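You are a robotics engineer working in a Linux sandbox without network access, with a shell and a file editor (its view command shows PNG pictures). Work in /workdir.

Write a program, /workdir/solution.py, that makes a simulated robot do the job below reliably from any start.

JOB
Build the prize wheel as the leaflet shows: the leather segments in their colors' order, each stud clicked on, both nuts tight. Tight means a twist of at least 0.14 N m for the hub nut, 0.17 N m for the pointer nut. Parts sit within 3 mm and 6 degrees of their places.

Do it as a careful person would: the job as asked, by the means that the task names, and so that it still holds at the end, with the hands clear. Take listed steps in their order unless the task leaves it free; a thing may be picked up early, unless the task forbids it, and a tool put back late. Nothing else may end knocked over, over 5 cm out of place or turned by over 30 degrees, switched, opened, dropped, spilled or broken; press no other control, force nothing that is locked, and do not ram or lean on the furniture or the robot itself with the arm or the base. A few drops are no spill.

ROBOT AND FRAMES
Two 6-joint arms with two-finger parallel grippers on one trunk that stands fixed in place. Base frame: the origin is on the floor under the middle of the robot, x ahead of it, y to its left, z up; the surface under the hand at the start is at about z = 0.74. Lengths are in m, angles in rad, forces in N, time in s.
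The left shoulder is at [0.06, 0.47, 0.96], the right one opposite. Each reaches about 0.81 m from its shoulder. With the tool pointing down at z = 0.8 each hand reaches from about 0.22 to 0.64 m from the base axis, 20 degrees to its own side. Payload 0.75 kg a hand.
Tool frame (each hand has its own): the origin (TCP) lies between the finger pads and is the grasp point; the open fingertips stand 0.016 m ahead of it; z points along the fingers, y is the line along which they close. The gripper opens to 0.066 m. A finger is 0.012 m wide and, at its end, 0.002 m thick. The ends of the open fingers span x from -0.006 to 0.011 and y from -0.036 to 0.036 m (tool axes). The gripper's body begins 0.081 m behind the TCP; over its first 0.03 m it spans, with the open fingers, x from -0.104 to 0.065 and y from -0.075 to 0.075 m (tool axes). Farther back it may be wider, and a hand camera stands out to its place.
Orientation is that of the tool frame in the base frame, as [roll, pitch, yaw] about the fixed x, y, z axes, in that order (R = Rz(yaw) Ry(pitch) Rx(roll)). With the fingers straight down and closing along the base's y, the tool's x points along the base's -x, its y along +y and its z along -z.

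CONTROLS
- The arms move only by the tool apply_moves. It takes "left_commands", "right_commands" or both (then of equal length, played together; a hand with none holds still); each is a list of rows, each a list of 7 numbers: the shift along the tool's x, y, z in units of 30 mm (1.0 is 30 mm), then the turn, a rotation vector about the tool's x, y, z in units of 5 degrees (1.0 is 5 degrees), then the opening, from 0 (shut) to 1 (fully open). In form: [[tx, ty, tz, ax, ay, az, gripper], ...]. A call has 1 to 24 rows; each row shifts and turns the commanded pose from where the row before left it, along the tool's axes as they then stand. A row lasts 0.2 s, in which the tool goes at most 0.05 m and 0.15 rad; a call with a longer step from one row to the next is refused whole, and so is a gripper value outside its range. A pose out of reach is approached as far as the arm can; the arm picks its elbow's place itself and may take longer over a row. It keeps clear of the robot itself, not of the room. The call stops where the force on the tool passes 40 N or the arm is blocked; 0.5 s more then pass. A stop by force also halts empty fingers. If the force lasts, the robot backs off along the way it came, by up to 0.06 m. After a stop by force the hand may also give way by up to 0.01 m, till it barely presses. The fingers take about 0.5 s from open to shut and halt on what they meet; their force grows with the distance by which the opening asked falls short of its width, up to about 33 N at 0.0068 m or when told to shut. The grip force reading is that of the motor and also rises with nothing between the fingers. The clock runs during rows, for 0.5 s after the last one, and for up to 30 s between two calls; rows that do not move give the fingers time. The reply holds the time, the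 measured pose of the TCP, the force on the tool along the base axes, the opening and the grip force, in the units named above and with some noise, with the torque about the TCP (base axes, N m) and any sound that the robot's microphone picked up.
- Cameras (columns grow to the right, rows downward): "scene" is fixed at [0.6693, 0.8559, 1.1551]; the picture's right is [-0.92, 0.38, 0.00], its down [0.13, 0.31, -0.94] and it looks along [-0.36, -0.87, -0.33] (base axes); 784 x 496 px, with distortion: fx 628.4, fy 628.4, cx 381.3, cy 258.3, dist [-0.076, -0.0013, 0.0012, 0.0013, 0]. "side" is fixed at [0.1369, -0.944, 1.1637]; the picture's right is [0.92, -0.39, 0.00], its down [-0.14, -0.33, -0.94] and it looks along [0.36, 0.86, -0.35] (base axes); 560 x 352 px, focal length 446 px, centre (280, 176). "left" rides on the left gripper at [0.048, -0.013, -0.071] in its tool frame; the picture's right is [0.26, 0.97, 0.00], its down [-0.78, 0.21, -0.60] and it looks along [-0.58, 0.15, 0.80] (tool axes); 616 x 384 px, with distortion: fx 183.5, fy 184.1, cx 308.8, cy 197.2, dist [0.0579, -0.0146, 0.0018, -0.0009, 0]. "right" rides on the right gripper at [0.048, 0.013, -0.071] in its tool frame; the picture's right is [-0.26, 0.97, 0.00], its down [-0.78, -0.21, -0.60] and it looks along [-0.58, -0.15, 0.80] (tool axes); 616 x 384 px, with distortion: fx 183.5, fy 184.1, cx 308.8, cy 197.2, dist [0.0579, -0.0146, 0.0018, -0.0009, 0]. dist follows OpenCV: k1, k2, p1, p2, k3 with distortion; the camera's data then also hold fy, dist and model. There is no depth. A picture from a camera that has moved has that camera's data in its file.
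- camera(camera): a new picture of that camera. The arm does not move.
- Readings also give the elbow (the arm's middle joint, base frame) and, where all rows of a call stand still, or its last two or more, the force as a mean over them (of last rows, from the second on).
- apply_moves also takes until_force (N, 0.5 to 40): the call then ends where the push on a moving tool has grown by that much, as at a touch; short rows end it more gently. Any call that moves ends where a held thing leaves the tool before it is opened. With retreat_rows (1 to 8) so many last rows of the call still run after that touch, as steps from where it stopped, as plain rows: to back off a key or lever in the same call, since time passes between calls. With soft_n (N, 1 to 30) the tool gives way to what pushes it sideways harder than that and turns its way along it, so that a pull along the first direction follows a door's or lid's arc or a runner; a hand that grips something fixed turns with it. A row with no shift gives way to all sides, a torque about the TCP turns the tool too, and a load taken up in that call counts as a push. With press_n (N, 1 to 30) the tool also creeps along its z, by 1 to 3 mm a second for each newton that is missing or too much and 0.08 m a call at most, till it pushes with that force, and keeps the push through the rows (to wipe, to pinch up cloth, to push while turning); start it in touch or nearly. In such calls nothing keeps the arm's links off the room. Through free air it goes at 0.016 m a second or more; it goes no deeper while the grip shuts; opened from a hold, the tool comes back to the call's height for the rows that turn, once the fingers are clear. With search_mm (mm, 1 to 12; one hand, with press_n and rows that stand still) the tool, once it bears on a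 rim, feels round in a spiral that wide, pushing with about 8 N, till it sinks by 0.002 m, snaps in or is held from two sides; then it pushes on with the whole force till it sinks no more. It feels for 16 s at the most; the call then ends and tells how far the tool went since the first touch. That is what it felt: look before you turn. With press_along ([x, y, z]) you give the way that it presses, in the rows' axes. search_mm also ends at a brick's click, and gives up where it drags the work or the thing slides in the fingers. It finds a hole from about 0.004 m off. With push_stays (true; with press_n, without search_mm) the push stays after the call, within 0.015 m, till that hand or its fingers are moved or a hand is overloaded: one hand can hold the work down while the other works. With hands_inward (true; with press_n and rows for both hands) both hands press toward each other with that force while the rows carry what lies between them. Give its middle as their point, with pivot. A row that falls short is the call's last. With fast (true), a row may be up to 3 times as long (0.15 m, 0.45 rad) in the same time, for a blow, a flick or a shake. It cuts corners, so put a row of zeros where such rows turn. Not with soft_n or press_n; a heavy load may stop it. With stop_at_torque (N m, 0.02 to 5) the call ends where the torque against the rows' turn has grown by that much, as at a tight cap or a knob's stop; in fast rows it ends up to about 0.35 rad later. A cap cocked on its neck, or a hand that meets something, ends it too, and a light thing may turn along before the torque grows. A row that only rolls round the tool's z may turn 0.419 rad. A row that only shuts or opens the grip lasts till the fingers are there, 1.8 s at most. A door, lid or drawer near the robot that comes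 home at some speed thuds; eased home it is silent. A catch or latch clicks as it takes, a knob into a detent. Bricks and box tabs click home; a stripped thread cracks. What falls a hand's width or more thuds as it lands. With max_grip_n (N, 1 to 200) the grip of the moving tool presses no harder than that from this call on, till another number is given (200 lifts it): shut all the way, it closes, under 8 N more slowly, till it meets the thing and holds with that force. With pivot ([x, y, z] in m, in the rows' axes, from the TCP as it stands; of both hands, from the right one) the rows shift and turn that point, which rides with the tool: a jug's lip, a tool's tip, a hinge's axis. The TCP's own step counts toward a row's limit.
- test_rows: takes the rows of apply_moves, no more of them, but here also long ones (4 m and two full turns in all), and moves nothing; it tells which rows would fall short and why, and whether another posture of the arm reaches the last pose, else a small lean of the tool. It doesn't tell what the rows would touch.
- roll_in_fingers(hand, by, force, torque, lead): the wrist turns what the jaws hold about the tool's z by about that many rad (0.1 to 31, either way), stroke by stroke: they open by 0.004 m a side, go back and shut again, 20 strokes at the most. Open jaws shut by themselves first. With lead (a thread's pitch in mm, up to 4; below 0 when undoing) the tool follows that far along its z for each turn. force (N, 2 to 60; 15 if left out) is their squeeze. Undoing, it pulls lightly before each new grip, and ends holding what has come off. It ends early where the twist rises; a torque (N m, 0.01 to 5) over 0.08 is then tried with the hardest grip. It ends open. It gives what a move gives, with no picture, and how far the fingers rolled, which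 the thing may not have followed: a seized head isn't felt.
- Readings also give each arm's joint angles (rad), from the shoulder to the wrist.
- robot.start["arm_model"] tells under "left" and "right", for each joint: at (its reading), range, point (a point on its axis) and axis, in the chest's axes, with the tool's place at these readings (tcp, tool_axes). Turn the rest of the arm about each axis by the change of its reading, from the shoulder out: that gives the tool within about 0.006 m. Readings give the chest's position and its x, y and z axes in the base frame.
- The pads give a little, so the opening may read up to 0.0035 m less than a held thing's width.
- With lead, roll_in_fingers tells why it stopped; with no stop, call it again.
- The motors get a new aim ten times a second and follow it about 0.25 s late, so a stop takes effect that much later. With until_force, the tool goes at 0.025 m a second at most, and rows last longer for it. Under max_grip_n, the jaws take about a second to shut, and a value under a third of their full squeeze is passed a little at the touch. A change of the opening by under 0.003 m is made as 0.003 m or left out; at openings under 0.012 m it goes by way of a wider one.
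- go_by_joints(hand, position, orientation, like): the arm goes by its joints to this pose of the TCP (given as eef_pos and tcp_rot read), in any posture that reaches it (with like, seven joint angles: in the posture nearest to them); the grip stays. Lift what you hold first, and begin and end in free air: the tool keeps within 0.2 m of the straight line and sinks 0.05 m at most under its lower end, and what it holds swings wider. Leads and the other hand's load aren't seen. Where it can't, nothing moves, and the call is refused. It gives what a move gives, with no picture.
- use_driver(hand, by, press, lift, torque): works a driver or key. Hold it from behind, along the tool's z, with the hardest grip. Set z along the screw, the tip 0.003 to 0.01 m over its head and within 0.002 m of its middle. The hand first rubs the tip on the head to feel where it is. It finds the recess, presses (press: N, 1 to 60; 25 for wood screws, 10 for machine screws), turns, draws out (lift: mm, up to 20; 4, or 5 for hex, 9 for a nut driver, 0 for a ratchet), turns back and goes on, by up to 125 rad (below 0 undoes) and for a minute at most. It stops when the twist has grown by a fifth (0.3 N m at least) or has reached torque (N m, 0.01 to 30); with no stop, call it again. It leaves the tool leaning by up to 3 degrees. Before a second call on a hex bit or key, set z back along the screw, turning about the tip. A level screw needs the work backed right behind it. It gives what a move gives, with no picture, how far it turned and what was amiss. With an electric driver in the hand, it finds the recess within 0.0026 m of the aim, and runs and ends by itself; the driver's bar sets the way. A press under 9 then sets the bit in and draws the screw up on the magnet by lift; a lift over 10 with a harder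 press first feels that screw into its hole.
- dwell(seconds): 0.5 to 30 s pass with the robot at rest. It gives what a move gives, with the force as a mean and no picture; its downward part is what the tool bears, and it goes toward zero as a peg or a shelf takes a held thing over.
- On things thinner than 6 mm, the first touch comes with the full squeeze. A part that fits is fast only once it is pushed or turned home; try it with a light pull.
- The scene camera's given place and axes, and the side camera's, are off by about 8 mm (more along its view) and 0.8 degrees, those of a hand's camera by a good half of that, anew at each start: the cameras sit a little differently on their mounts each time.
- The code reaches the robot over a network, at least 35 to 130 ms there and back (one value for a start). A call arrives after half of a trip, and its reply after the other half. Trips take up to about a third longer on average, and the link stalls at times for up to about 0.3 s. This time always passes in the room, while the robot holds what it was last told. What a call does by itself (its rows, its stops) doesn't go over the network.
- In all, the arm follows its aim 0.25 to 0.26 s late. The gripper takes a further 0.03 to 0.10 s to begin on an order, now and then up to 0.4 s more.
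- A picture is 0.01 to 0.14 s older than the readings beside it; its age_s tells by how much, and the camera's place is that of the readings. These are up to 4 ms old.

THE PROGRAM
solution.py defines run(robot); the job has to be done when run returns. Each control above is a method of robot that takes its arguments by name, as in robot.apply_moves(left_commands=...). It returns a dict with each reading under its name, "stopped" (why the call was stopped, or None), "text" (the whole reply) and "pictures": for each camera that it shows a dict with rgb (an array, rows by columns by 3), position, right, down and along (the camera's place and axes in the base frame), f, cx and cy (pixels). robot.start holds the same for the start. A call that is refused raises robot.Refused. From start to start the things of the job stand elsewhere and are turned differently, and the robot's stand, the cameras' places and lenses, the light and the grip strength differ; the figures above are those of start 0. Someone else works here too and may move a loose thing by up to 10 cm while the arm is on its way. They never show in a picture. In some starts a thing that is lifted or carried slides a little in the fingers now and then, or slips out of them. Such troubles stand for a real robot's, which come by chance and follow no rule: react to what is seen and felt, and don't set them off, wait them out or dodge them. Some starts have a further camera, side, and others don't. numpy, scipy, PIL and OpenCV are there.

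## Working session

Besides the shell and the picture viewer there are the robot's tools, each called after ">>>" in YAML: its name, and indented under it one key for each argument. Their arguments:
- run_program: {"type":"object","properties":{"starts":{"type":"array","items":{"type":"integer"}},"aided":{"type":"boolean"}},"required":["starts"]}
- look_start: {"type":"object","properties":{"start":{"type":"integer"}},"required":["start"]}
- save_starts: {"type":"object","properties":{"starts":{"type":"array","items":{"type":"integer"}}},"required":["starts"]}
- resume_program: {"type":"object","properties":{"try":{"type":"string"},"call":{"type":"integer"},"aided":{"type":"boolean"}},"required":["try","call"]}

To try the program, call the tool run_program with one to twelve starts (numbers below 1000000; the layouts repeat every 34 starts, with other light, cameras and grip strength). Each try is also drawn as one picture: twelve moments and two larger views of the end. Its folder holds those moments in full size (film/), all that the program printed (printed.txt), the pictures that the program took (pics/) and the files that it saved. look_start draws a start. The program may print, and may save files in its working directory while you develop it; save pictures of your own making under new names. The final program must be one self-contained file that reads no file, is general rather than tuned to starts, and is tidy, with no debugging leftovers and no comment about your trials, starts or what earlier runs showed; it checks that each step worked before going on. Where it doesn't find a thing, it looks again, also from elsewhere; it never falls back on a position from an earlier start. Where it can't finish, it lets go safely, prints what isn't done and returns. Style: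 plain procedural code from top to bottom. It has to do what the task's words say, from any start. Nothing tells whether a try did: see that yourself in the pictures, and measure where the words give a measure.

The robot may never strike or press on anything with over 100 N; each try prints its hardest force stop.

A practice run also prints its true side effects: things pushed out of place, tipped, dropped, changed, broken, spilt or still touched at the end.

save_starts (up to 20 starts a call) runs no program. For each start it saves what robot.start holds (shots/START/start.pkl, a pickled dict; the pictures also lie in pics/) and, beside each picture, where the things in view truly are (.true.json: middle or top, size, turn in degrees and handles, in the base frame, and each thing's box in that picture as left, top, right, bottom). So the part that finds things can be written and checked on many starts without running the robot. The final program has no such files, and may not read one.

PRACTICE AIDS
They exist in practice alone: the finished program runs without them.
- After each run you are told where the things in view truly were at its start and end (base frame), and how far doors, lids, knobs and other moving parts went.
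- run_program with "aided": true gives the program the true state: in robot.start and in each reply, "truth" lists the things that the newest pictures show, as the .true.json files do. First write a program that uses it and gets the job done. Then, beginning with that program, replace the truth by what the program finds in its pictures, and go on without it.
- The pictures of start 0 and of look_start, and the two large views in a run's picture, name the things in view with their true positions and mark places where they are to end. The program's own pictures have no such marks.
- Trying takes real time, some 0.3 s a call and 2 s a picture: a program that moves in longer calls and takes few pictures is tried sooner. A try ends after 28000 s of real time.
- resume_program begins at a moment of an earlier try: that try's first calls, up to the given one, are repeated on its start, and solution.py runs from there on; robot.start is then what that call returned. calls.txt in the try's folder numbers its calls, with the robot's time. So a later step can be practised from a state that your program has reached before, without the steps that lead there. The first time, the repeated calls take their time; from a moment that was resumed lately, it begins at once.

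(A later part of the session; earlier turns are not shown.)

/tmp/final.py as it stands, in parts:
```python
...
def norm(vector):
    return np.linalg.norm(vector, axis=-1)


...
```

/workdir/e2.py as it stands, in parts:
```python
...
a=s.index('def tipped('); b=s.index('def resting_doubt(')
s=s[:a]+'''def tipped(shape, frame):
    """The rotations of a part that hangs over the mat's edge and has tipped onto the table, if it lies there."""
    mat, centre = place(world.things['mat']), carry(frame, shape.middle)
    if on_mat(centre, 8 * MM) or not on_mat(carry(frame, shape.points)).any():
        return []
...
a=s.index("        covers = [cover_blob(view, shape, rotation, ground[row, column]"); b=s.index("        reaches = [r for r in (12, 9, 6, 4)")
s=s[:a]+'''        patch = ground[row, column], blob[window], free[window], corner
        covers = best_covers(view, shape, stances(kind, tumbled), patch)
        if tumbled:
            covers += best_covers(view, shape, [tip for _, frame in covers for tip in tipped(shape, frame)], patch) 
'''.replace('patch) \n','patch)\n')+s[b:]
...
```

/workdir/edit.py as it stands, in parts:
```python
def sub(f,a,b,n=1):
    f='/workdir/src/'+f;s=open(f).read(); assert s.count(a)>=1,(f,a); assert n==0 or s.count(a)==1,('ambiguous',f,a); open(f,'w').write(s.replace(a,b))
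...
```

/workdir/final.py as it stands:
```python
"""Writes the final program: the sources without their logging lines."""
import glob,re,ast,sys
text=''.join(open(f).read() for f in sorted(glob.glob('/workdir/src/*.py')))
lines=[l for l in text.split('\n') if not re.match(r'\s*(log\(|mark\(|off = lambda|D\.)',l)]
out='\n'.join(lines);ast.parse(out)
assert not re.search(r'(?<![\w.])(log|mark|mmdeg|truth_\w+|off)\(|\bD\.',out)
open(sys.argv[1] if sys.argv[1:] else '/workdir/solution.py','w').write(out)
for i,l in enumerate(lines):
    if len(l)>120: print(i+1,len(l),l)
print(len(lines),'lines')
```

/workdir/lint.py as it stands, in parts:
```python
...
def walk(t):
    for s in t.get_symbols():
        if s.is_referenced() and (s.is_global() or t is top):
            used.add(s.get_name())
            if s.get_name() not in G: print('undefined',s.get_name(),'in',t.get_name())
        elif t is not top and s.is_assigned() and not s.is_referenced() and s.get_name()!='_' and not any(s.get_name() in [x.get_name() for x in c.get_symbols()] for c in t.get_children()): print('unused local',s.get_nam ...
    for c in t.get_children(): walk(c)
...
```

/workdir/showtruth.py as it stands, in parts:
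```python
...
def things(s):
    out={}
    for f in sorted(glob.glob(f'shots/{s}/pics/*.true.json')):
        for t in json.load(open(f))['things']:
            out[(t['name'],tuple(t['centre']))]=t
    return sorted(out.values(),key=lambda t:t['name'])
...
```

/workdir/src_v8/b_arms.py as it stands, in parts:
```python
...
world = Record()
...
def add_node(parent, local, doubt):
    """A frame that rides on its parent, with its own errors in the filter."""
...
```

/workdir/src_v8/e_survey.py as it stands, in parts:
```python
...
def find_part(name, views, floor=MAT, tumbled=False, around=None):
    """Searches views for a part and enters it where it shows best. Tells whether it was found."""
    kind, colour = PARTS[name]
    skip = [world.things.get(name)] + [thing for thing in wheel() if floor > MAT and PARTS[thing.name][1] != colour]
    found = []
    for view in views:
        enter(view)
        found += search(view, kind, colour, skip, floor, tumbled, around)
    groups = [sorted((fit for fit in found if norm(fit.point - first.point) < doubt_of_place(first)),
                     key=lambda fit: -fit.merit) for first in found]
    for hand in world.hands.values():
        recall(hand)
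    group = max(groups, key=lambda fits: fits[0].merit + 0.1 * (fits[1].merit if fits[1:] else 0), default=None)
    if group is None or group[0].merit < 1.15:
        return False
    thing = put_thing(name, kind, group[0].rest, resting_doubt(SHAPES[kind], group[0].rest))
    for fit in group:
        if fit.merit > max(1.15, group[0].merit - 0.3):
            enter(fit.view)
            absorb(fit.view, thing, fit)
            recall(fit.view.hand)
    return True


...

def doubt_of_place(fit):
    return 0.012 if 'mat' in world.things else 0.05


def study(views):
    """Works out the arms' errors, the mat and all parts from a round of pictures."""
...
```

```bash
cd /workdir; python3 final.py; python3 lint.py solution.py | grep -v "unused local"; python3 -m pyflakes solution.py 2>/dev/null | head; sed -n 75,160p src/b_arms.py; cat src/d_tiny.py src/f_motion.py | grep -v "^\s*log("
```

```text
2509 lines
unused ['CUBE', 'run']
    world.covariance = np.pad(world.covariance, (0, len(doubt)))
    world.nodes.append(node)
    forget(node, doubt)
    return node


def forget(node, doubt):
    world.covariance[node.slot] = world.covariance[:, node.slot] = 0
    loosen(node, doubt)


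def loosen(node, doubt, frame=None):
    """Allows for a node having moved by so much, in its own axes or in those of a frame."""
    axes = np.eye(len(doubt)) if frame is None else adjoint(inverse(place(node)) @ frame)
    world.covariance[node.slot, node.slot] += axes @ np.diag(np.square(doubt)) @ axes.T


def place(node):
    return np.eye(4) if node is None else place(node.parent) @ node.local


def middle(thing):
    return carry(place(thing), thing.shape.middle)


def sway(node):
    """How the filter's errors move a node, in base axes."""
    if node is None:
        return np.zeros((6, len(world.covariance)))
    result = sway(node.parent)
    if node.errors is None:
        result[:, node.slot] = adjoint(place(node))
    else:
        result[:, node.slot] = adjoint(place(node.parent)) @ node.motions
    return result


def relative_sway(node, other):
    """How the filter's errors nudge a node as seen from another."""
    return adjoint(inverse(place(node))) @ (sway(node) - sway(other))


def pose_arm(hand):
    hand.local, hand.motions = chain(hand.side, hand.joints + hand.errors[:6], LINKS + hand.errors[6:])


def set_joints(hand, joints):
    hand.joints = joints
    hand.wobble.local = np.eye(4)
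    forget(hand.wobble, WOBBLE)
    pose_arm(hand)


def correct(rows, misses):
    """The filter's update from measurements that are scaled to a noise of one."""
    spread = world.covariance @ rows.T
    gain = np.linalg.solve(rows @ spread + np.eye(len(rows)), spread.T).T
    world.covariance -= gain @ spread.T
    world.covariance = (world.covariance + world.covariance.T) / 2
    change = gain @ misses
    for node in world.nodes:
        if node.errors is None:
            node.local = nudge(node.local, change[node.slot])
        else:
            node.errors += change[node.slot]
            pose_arm(node)


def hang(node, parent):
    """From now on the node rides on another parent."""
    change = np.eye(len(world.covariance))
    change[node.slot] = relative_sway(node, parent)
    world.covariance = change @ world.covariance @ change.T
    node.local, node.parent = inverse(place(parent)) @ place(node), parent


def put_thing(name, kind, frame, covariance):
    """Enters a thing into the estimate, or starts anew with it."""
    thing = world.things.setdefault(name, world.things.get(name) or add_node(None, frame, np.zeros(6)))
    thing.name, thing.kind, thing.shape, thing.parent, thing.local = name, kind, SHAPES[kind], None, frame
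    thing.score, thing.seen, thing.sure, thing.mounted, thing.fast = 0.0, None, False, False, False
    forget(thing, np.zeros(6))
    world.covariance[thing.slot, thing.slot] = covariance
    return thing


# ---------------------------------------------------------------- finding small shiny parts by their outline

# The radius and the height (mm) of the circle that each of them shows from above.
CIRCLES = {'pointer nut': (12.2, 13.5), 'stud': (7.8, 7.5)}
ALL_STANCES = [spin(yaw * Z) @ spin(tilt * DEG * Y) for tilt in (0, 30, 60, 90, 110, 130, 155, 180)
               for yaw in np.linspace(0, 2 * np.pi, max(1, round(18 * np.sin(tilt * DEG))), endpoint=False)]


def edge_field(rgb):
    """A complex number for each pixel: near one in size at a clear edge, with twice the edge's angle."""
    tones = np.log(rgb.clip(0) + 16)
    slopes = (cv2.Sobel(tones, cv2.CV_32F, 1, 0) + 1j * cv2.Sobel(tones, cv2.CV_32F, 0, 1)) / 8
    return np.square(slopes).sum(2) / (np.square(abs(slopes)).sum(2) + 0.027 ** 2)


def round_spots(views, kind, skip):
    """The places at which the views, seen from above, agree on a circle like that of a part; the best first."""
    radius, height = CIRCLES[kind]
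    corner = np.array([0.2, -0.7])
    grid = np.dstack(np.meshgrid(corner[0] + np.arange(580) * MM, corner[1] + np.arange(1400) * MM, [0], indexing='ij'))
    floors = floor_height(grid)
    steps = np.arange(-int(radius) - 4, int(radius) + 5)
    offsets = np.add.outer(1j * steps, steps)
    ring = np.exp(-0.5 * np.square((abs(offsets) - radius) / 1.1))
    kernel = ring / ring.sum() * np.exp(2j * np.angle(offsets))
    totals, weights = np.zeros((2, *floors.shape), np.float32)
    for view in views:
        enter(view)
        camera = place(view.hand.camera)
        free, reach = open_pixels(view, blockers(view, [*skip, world.things['mat']]), 5), camera[2, 3] - MAT
        first, last = ((camera[:2, 3] + np.array([[-reach], [reach]]) - corner) / MM).clip(0).astype(int)
        window = np.s_[first[0]:last[0], first[1]:last[1]]
        for floor in np.unique(floors[window]):
            points = grid[window] + (floor + height * MM) * Z
            seen = carry(inverse(camera), points)
            pixels = project(view, seen).astype(np.float32)
            shown = cv2.remap(free, pixels, None, cv2.INTER_NEAREST) * (seen[..., 2] > 0.02)
            field = edge_field(cv2.remap(view.rgb, pixels, None, cv2.INTER_CUBIC)) * shown
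            fit = cv2.filter2D(field.real, -1, kernel.real) + cv2.filter2D(field.imag, -1, kernel.imag)
            weight = shown * (floors[window] == floor) * (1 - (norm((points - camera[:3, 3])[..., :2]) / reach) ** 2)
            totals[window] += weight.clip(0) * cv2.dilate(fit, disk(3))
            weights[window] += weight.clip(0)
    for hand in world.hands.values():
        recall(hand)
    merit = totals / (weights + 0.4) * in_work_area(grid)
    peaks = (merit == cv2.dilate(merit, disk(2 * int(radius) + 5))) & (merit > 0.2)
    return list((grid[peaks] + (floors[peaks, None] + height * MM) * Z)[np.argsort(-merit[peaks])])


def match_stance(views, shape, point, skip):
    """The pose in which a part near a point best explains some close views, and how well it does."""
    steps = np.arange(-10, 11) * MM
    shifts = np.dstack(np.meshgrid(steps, steps, [0]))
    floors = {floor_height(point + 0.015 * spin(k * Z)[:, 0]) for k in range(6)}
    frames = [raised(rested(shape, rotation, point), floor - floor_height(point))
              for rotation in ALL_STANCES for floor in floors]
    totals = np.zeros((len(frames), *shifts.shape[:2]))
    for view in views:
        enter(view)
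        to_camera, others = inverse(place(view.hand.camera)), blockers(view, skip)
        field, tones = edge_field(view.rgb) * view.inside, np.log(view.rgb.clip(0).mean(2) + 16)
        moves = project(view, carry(to_camera, point + shifts)) - project(view, carry(to_camera, point))
        girth = np.pi * shape.width * view.lens[0, 0] / carry(to_camera, point)[2] / 1.5

        def sample(image, pixels):
            cells = np.clip((pixels + moves[:, :, None]).round().astype(int), 0, np.array(image.shape[::-1]) - 1)
            return image[cells[..., 1], cells[..., 0]]

        for frame, total in zip(to_camera @ frames, totals):
            points, spans, _ = visible_edges(view, shape, frame, others)
            pixels, across, _ = edge_rows(view, frame, points, spans)
            merit = ((sample(field, pixels) * (across @ [1, -1j]) ** 2).real - 0.15).sum(2) / girth
            for rim in shape.holes:
                centre = carry(frame, rim.mean(0))
                facing = -centre @ frame[:3, 2] / norm(centre) * (1 if rim[0, 2] > 0 else -1)
                hole, face = (sample(tones, project(view, centre + size * (carry(frame, rim) - centre)))
                              for size in (0.4, 1.7))
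                darkness = np.percentile(face, 25, axis=2) - hole.mean(2)
                merit += np.clip(2 * facing - 0.5, 0, 1) * np.clip(0.6 * darkness - 0.18, -0.3, 0.18)
            total += cv2.dilate(merit, disk(3)) / len(views)
    totals += np.interp([lean(frame) / DEG for frame in frames], (0, 30, 60, 90), (0.12, -0.1, -0.1, 0))[:, None, None]
    D.match = totals, frames
    best = np.unravel_index(totals.argmax(), totals.shape)
    return pose(shifts[best[1:]]) @ frames[best[0]], totals[best]


# ---------------------------------------------------------------- moving an arm

FULL_OPENING = 0.066
TRAVEL_HEIGHT = 0.878
JOINT_STIFFNESS = np.array([43, 265, 227, 10.4, 37, 10.4])
STRETCH = np.array([[0, 0, -1, 0, -0.7, 0], [0, 0.2, 0, 0, 0, 0]])
PAD = np.array([3.5, 0, 11]) * MM
SURVEY = ((0.29, 0.1, 0.96, 15), (0.37, 0.06, 0.97, 15), (0.46, 0.14, 0.96, 15), (0.52, 0.27, 0.95, 150),
          (0.56, 0.4, 0.95, 15), (0.45, 0.44, 0.96, 15), (0.31, 0.42, 0.96, 15))


def begin_motion(robot):
    world.robot, world.clicks, world.failed_grips = robot, 0, []
    for hand in world.hands.values():
        hand.slack, hand.grip, hand.reply = np.zeros(6), 1.0, robot.start
        hand.command = hand.joints - droop(hand, hand.joints)[0]


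def joints_at(hand, tool):
    """The joint readings at which the tool truly has a pose."""
    return joints_for(hand.side, inverse(place(hand.parent)) @ tool, LINKS + hand.errors[6:]) - hand.errors[:6]


def tool_at(hand, joints):
    return place(hand.parent) @ chain(hand.side, joints + hand.errors[:6], LINKS + hand.errors[6:])[0]


def reachable(hand, tool, stretch=0.0):
    """Whether the joints allow a pose, with the arm straighter than is good for it by some radians."""
    joints, (low, high) = joints_at(hand, tool), JOINT_RANGE + stretch * STRETCH
    return (joints > low).all() and (joints < high).all()


def levers(hand, joints, point):
    """How fast each joint moves a point of the tool."""
    frame, motions = chain(hand.side, joints)
    return motions[:3, :6] + np.cross(motions[3:, :6].T, carry(frame, point)).T


def droop(hand, joints):
    """How far the joints sag under the arm's weight, and how far their friction lets them trail."""
    speeds = levers(hand, joints, -0.1 * Z)
    sag = -speeds[2] * [0, 0.04, 0.033, 0, 0, 0]
    return sag, np.array([0.0022 / norm(speeds[:, 0]), -0.026 * speeds[2, 1], 0.008, 0.003, 0.003, 0.0045])


def free_joints(hand):
    """Where the joints come to rest under their present aim if nothing touches the arm."""
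    sag, play = droop(hand, hand.joints)
    return hand.command + sag - play * hand.slack


def anchor(hand, share=1.0):
    """Infers from the readings of a free arm where its motors aim."""
    hand.command = hand.command + share * (hand.joints - free_joints(hand))


def recall(hand):
    """Puts the arm of the estimate where the last readings have it."""
    hand.opening = hand.reply[hand.name + '_grip_width']
    set_joints(hand, joints_for(hand.side, inverse(hand.shoulder) @ tool_reading(hand.reply, hand.name)))


def take_reply(hand, reply):
    hand.reply = reply
    recall(hand)
    world.clicks += any(line.startswith('heard') and 'snap' in line for line in reply['text'].splitlines())
    if 'commanded pose is now the measured one' in reply['text']:
        hand.command, hand.slack = hand.joints, np.zeros(6)


def upward_force(hand):
    """The upward force on the tool, with the joints' friction in it."""
    return hand.reply[hand.name + '_ft_force'][2]


def drive(hand, path, **options):
    """Sends the motors' aim through a list of joint angles. Tells whether a torque that was asked for ended it."""
    rows = []
    for joints in path:
        start, frame = hand.command, chain(hand.side, hand.command)[0]
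        whole = gap(frame, chain(hand.side, joints)[0])
        count = int(max(norm(whole[:3]) / 0.04, norm(whole[3:]) / 0.13, abs(joints - start).max() / 0.16)) + 1
        for share in np.arange(1, count + 1) / count:
            before, frame = frame, chain(hand.side, start + share * (joints - start))[0]
            rows.append([*(gap(before, frame) / np.repeat([0.03, 5 * DEG], 3)).tolist(), float(hand.grip)])
        hand.command, hand.slack = joints, np.clip(hand.slack + (joints - start) / droop(hand, joints)[1], -1, 1)
    for first in range(0, len(rows), 24):
        take_reply(hand, world.robot.apply_moves(**{hand.name + '_commands': rows[first:first + 24]}, **options))
        if hand.reply['stopped']:
            anchor(hand, 'commanded pose is now the measured one' not in hand.reply['text'])
            if 'stop_at_torque' in options and 'limit' not in hand.reply['stopped']:
                return True
            raise Trouble(f'the {hand.name} arm was {hand.reply["stopped"].split(";")[0]}')
        if 'out of reach' in hand.reply['text']:
            anchor(hand)
            raise Trouble(f'the {hand.name} arm cannot go where it should')
    return False


def follow(hand, path, force=None, learn=0.5, **options):
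    """Moves the joints along a path in spite of sag and friction, bearing on what it touches with a force.

    learn is how far the end of the path may be trusted to lie in free air.
    """
    aims, before, slack = [], free_joints(hand), hand.slack
    for joints in path:
        sag, play = droop(hand, joints)
        if force is not None:
            joints = joints + force @ levers(hand, joints, PAD) / JOINT_STIFFNESS
        slack = np.where(abs(joints - before) > 5e-4, np.sign(joints - before), slack)
        aims.append(joints - sag + play * slack)
        before = joints
    stopped = drive(hand, aims, **options)
    anchor(hand, learn if force is None else 0.0)
    return stopped


def line(hand, start, goal, spacing=0.02):
    """Joint angles along a straight move of the tool."""
    step = gap(start, goal)
    count = int(max(norm(step[:3]) / spacing, norm(step[3:]) / 0.1)) + 1
    return [joints_at(hand, nudge(start, step * share)) for share in np.arange(1, count + 1) / count]


def glide(hand, goal, spacing=0.02, **options):
    follow(hand, line(hand, place(hand), goal, spacing), **options)


def inch(hand, goal, count=1):
    """Moves the joints on by just as much as takes the tool to a near goal."""
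    step = joints_at(hand, goal) - hand.joints
    follow(hand, free_joints(hand) + np.outer(np.arange(1, count + 1) / count, step), learn=0)


def swing(hand, point, shift):
    """Moves a point of the tool by a small level shift with the wrist alone, which has little friction."""
    wrist = carry(place(hand), -LINKS[2] * Z)
    lever = carry(place(hand), point) - wrist
    shift = np.r_[shift, -shift @ lever[:2] / lever[2]]
    inch(hand, pose(wrist, spin(np.cross(lever, shift) / (lever @ lever))) @ pose(-wrist) @ place(hand))


def poise(hand, goal, onward, tolerance):
    """Brings a free tool to a goal, each joint coming from the side that suits going on to another pose."""
    joints, point = joints_at(hand, goal), hand.held.local[:3, 3] if hand.held else PAD
    ways = np.where(joints_at(hand, onward) - joints < -1e-3, -1, 1)
    run_up = ways * droop(hand, joints)[1] * [1, 0.5, 1, 1, 1, 1]
    for attempt in range(7):
        miss = carry(place(hand), point) - carry(goal, point)
        if (hand.slack == ways)[1:3].all() and norm(miss) < 3 * MM and norm(gap(goal, place(hand))[3:]) < 1.3 * DEG:
            if norm(miss[:2]) < tolerance:
                return
            swing(hand, point, -miss[:2])
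        else:
            path = line(hand, place(hand), goal)[:-1]
            follow(hand, path + [joints - share * run_up for share in (1, 1, 0.99, 0.6, 0.3, 0.1, 0)], learn=0)
            if attempt and (place(hand) - goal)[2, 3] > 8 * MM:
                raise Trouble(f'something is in the way of the {hand.name} hand')
            anchor(hand, 0.7)


def creep(hand, shift):
    """Moves a poised tool on by a short shift, slowly and with no joint turning back."""
    inch(hand, pose(shift) @ place(hand), int(norm(shift) / 0.004) + 1)


def relax(hand):
    """Takes all push out of the arm, which friction then holds where it is."""
    drive(hand, [hand.joints - droop(hand, hand.joints)[0]])
    hand.slack = np.zeros(6)


def set_grip(hand, opening, squeeze=200):
    """Opens or shuts the fingers on the spot."""
    hand.grip = min(opening / FULL_OPENING, 1.0)
    rows = [[0] * 6 + [float(hand.grip)]]
    take_reply(hand, world.robot.apply_moves(**{hand.name + '_commands': rows}, max_grip_n=squeeze))


def lowest(hand, tool):
    """How far down the gripper and its load reach."""
    points = [carry(tool, GRIPPER_CORNERS)]
    if hand.held:
        points.append(carry(tool @ hand.held.local, hand.held.shape.points))
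    return np.vstack(points)[:, 2].min()


def aloft(hand, tool):
    """The pose raised over all parts, and drawn toward the shoulder if it is too far out there."""
    tool = raised(tool, max(0.0, TRAVEL_HEIGHT - lowest(hand, tool)))
    inward = (hand.shoulder - tool)[:3, 3] * [1, 1, 0]
    while joints_at(hand, tool)[2] < JOINT_RANGE[0, 2] - 0.15 and norm(tool[:2, 3] - hand.shoulder[:2, 3]) > 0.3:
        tool = pose(0.005 * inward) @ tool
    return tool


def sweep(hand, goal):
    """Takes the tool up, over everything and down to a goal."""
    start, end = aloft(hand, place(hand)), aloft(hand, goal)
    path = line(hand, place(hand), start, 0.035)
    twists = joints_at(hand, start)[5], joints_at(hand, end)[5]
    wrists = [carry(frame, -LINKS[2] * Z) for frame in (start, end)]
    count = int(max(norm(wrists[1] - wrists[0]) / 0.07, abs(twists[1] - twists[0]) / 0.25, 2)) + 1
    for share in np.arange(1, count + 1) / count:
        axis = (1 - share) * start[:3, 2] + share * end[:3, 2]
        axes = tool_axes(0, np.arctan2(norm(axis[:2]), -axis[2]), heading(axis))
        joints = joints_at(hand, pose((1 - share) * wrists[0] + share * wrists[1] + LINKS[2] * axes[:, 2], axes))
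        joints[5] = (1 - share) * twists[0] + share * twists[1]
        path.append(joints_at(hand, aloft(hand, tool_at(hand, joints))))
    follow(hand, path + path[-1:] + line(hand, end, goal, 0.03), learn=1.0)


def park(hand):
    rest = pose([0.28, -0.5 * hand.side, 0.98], tool_axes(0))
    if norm((place(hand) - rest)[:3, 3]) > 0.05:
        sweep(hand, rest)


def travel(hand, goal):
    """Takes the tool to a goal, with the other arm out of the way."""
    for other in world.hands.values():
        if other is not hand:
            park(other)
    sweep(hand, goal)


def snap(hand):
    view = make_view(hand, world.robot.camera(camera=hand.name)['pictures'][hand.name])
    enter(view)
    return view


def outward(hand, point):
    return heading(np.asarray(point) - hand.shoulder[:3, 3])


def span(hand, points):
    """The level distance of points from a hand's shoulder."""
    return norm(np.asarray(points)[..., :2] - hand.shoulder[:2, 3])


def nearest_hand(point):
    return min(world.hands.values(), key=lambda hand: span(hand, point))


def survey(twist=0):
    """Pictures of the whole work area from both hands, with the cameras turned by some degrees."""
    views = []
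    for hand in world.hands.values():
        hand.grip = 1.0
        for x, y, z, yaw in SURVEY:
            point = np.array([x, -hand.side * y - 0.05, z])
            goals = (pose(point, tool_axes((yaw + twist) * DEG * hand.side, tilt * DEG, outward(hand, point)))
                     for tilt in range(0, 45, 4))
            goal = next((goal for goal in goals if reachable(hand, goal)), None)
            if goal is not None:
                travel(hand, goal)
                views.append(snap(hand))
    return views
```

```bash
cd /workdir; cat > e4.py <<'E'
from edit import *
sub('b_arms.py','''    thing = world.things.setdefault(name, world.things.get(name) or add_node(None, frame, np.zeros(6)))
''','''    thing = world.things[name] = world.things.get(name) or add_node(None, frame, np.zeros(6))
''')
E
python3 e4.py; python3 final.py; cat > unused.py <<'E'
import ast
t=ast.parse(open('solution.py').read())
for f in ast.walk(t):
    if isinstance(f,ast.FunctionDef):
        st={n.id for n in ast.walk(f) if isinstance(n,ast.Name) and isinstance(n.ctx,ast.Store)}|{a.arg for a in f.args.args}
        ld={n.id for n in ast.walk(f) if isinstance(n,ast.Name) and isinstance(n.ctx,ast.Load)}
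        u=st-ld-{'_'}
        if u: print(f.name,u)
top={n.name for n in t.body if isinstance(n,(ast.FunctionDef,ast.ClassDef))}|{x.id for n in t.body if isinstance(n,ast.Assign) for tt in n.targets for x in ast.walk(tt) if isinstance(x,ast.Name)}
ld={n.id for n in ast.walk(t) if isinstance(n,ast.Name) and isinstance(n.ctx,ast.Load)}
print(top-ld)
import builtins
allst={n.id for n in ast.walk(t) if isinstance(n,ast.Name) and isinstance(n.ctx,ast.Store)}|{a.arg for n in ast.walk(t) if isinstance(n,ast.arguments) for a in n.args+n.kwonlyargs+[x for x in (n.vararg,n.kwarg) if x]}|{n.name for n in ast.walk(t) if isinstance(n,(ast.FunctionDef,ast.ClassDef,ast.ExceptHandler))}
print(ld-allst-set(dir(builtins)))
E
python3 unused.py; grep -n "#" solution.py | grep -v "# -----"; grep -n -i "truth\|open(\|pickle\|print(" solution.py; python3 -c "import solution"
```

```text
2509 lines
match_stance {'total'}
doubt_of_place {'fit'}
{'run'}
{'contextlib', 'ConvexHull', 'np', 'itertools', 'cv2', 'Rotation'}
203:# One finger in the tool's axes, with y counted outward from its pad.
504:    # Blur changes a thing's apparent size, so that tells little about a small thing's distance.
551:# Brightness, red over green and green over blue, as logarithms relative to the mat: mean and Cholesky factor.
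807:# The radius and the height (mm) of the circle that each of them shows from above.
1293:# Where the pads take each kind of part (mm), and the tool's yaws that fit it (degrees; None for any).
1562:        # A part that has tipped off the mat comes level again when its inner end is pressed.
2002:# For each kind of part: what it sits on, its seat there, and how high over the seat it meets the pin's tip and
2003:# can last be held up by missing the pin (mm).
1433:def footprint(thing):
1440:    others = [footprint(thing) for thing in world.things.values() if thing.kind != 'mat' and thing not in skip]
1481:    hand, floor = nearest_hand(point), footprint(thing)[:, 2].min()
1599:    loose = {thing: clearance(things, footprint(thing)) for thing in things
1945:    plan = plan_move(thing, free_places(thing, hand, hand, footprint(thing)), 50, bounds=UTMOST_RANGE)
2428:            print(f'Mishap: {trouble}.')
2478:    print('The wheel is built.' if not unseen else 'The wheel is built, but these were not seen: ' + ', '.join(unseen))
2503:        print(f'Stopped: {trouble}. Not done: {", ".join([*undone(), "red turned to the pointer"])}.')
2508:            print(f'While clearing the hands: {trouble}.')
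```

```bash
cd /workdir; cat > e5.py <<'E'
from edit import *
sub('e_survey.py','''def doubt_of_place(fit):
    return 0.012 if 'mat' in world.things else 0.05


''','')
sub('e_survey.py','''    groups = [sorted((fit for fit in found if norm(fit.point - first.point) < doubt_of_place(first)),
                     key=lambda fit: -fit.merit) for first in found]
''','''    near = 0.012 if 'mat' in world.things else 0.05
    groups = [sorted((fit for fit in found if norm(fit.point - first.point) < near), key=lambda fit: -fit.merit)
              for first in found]
''')
E
python3 e5.py; python3 final.py; python3 unused.py; python3 t110.py | head -4; cp solution.py final_v1.py; cp -r src src_v9
```

```text
2506 lines
match_stance {'total'}
{'run'}
{'contextlib', 'cv2', 'ConvexHull', 'np', 'itertools', 'Rotation'}
291 True [0.647 0.109 0.755] lean 19 yaw 175 T:[ 1. -9.  1.] y-95 t19 z[0.74, 0.772] 1.4s
295 True [0.646 0.111 0.755] lean 20 yaw 172 T:[ -1. -10.   2.] y-97 t20 z[0.74, 0.774] 0.9s
298 True [0.646 0.111 0.755] lean 19 yaw 172 T:[ -1. -10.   2.] y-97 t20 z[0.74, 0.774] 1.0s
301 True [0.647 0.111 0.755] lean 20 yaw 172 T:[ -2. -10.   2.] y-97 t20 z[0.74, 0.774] 1.1s
```

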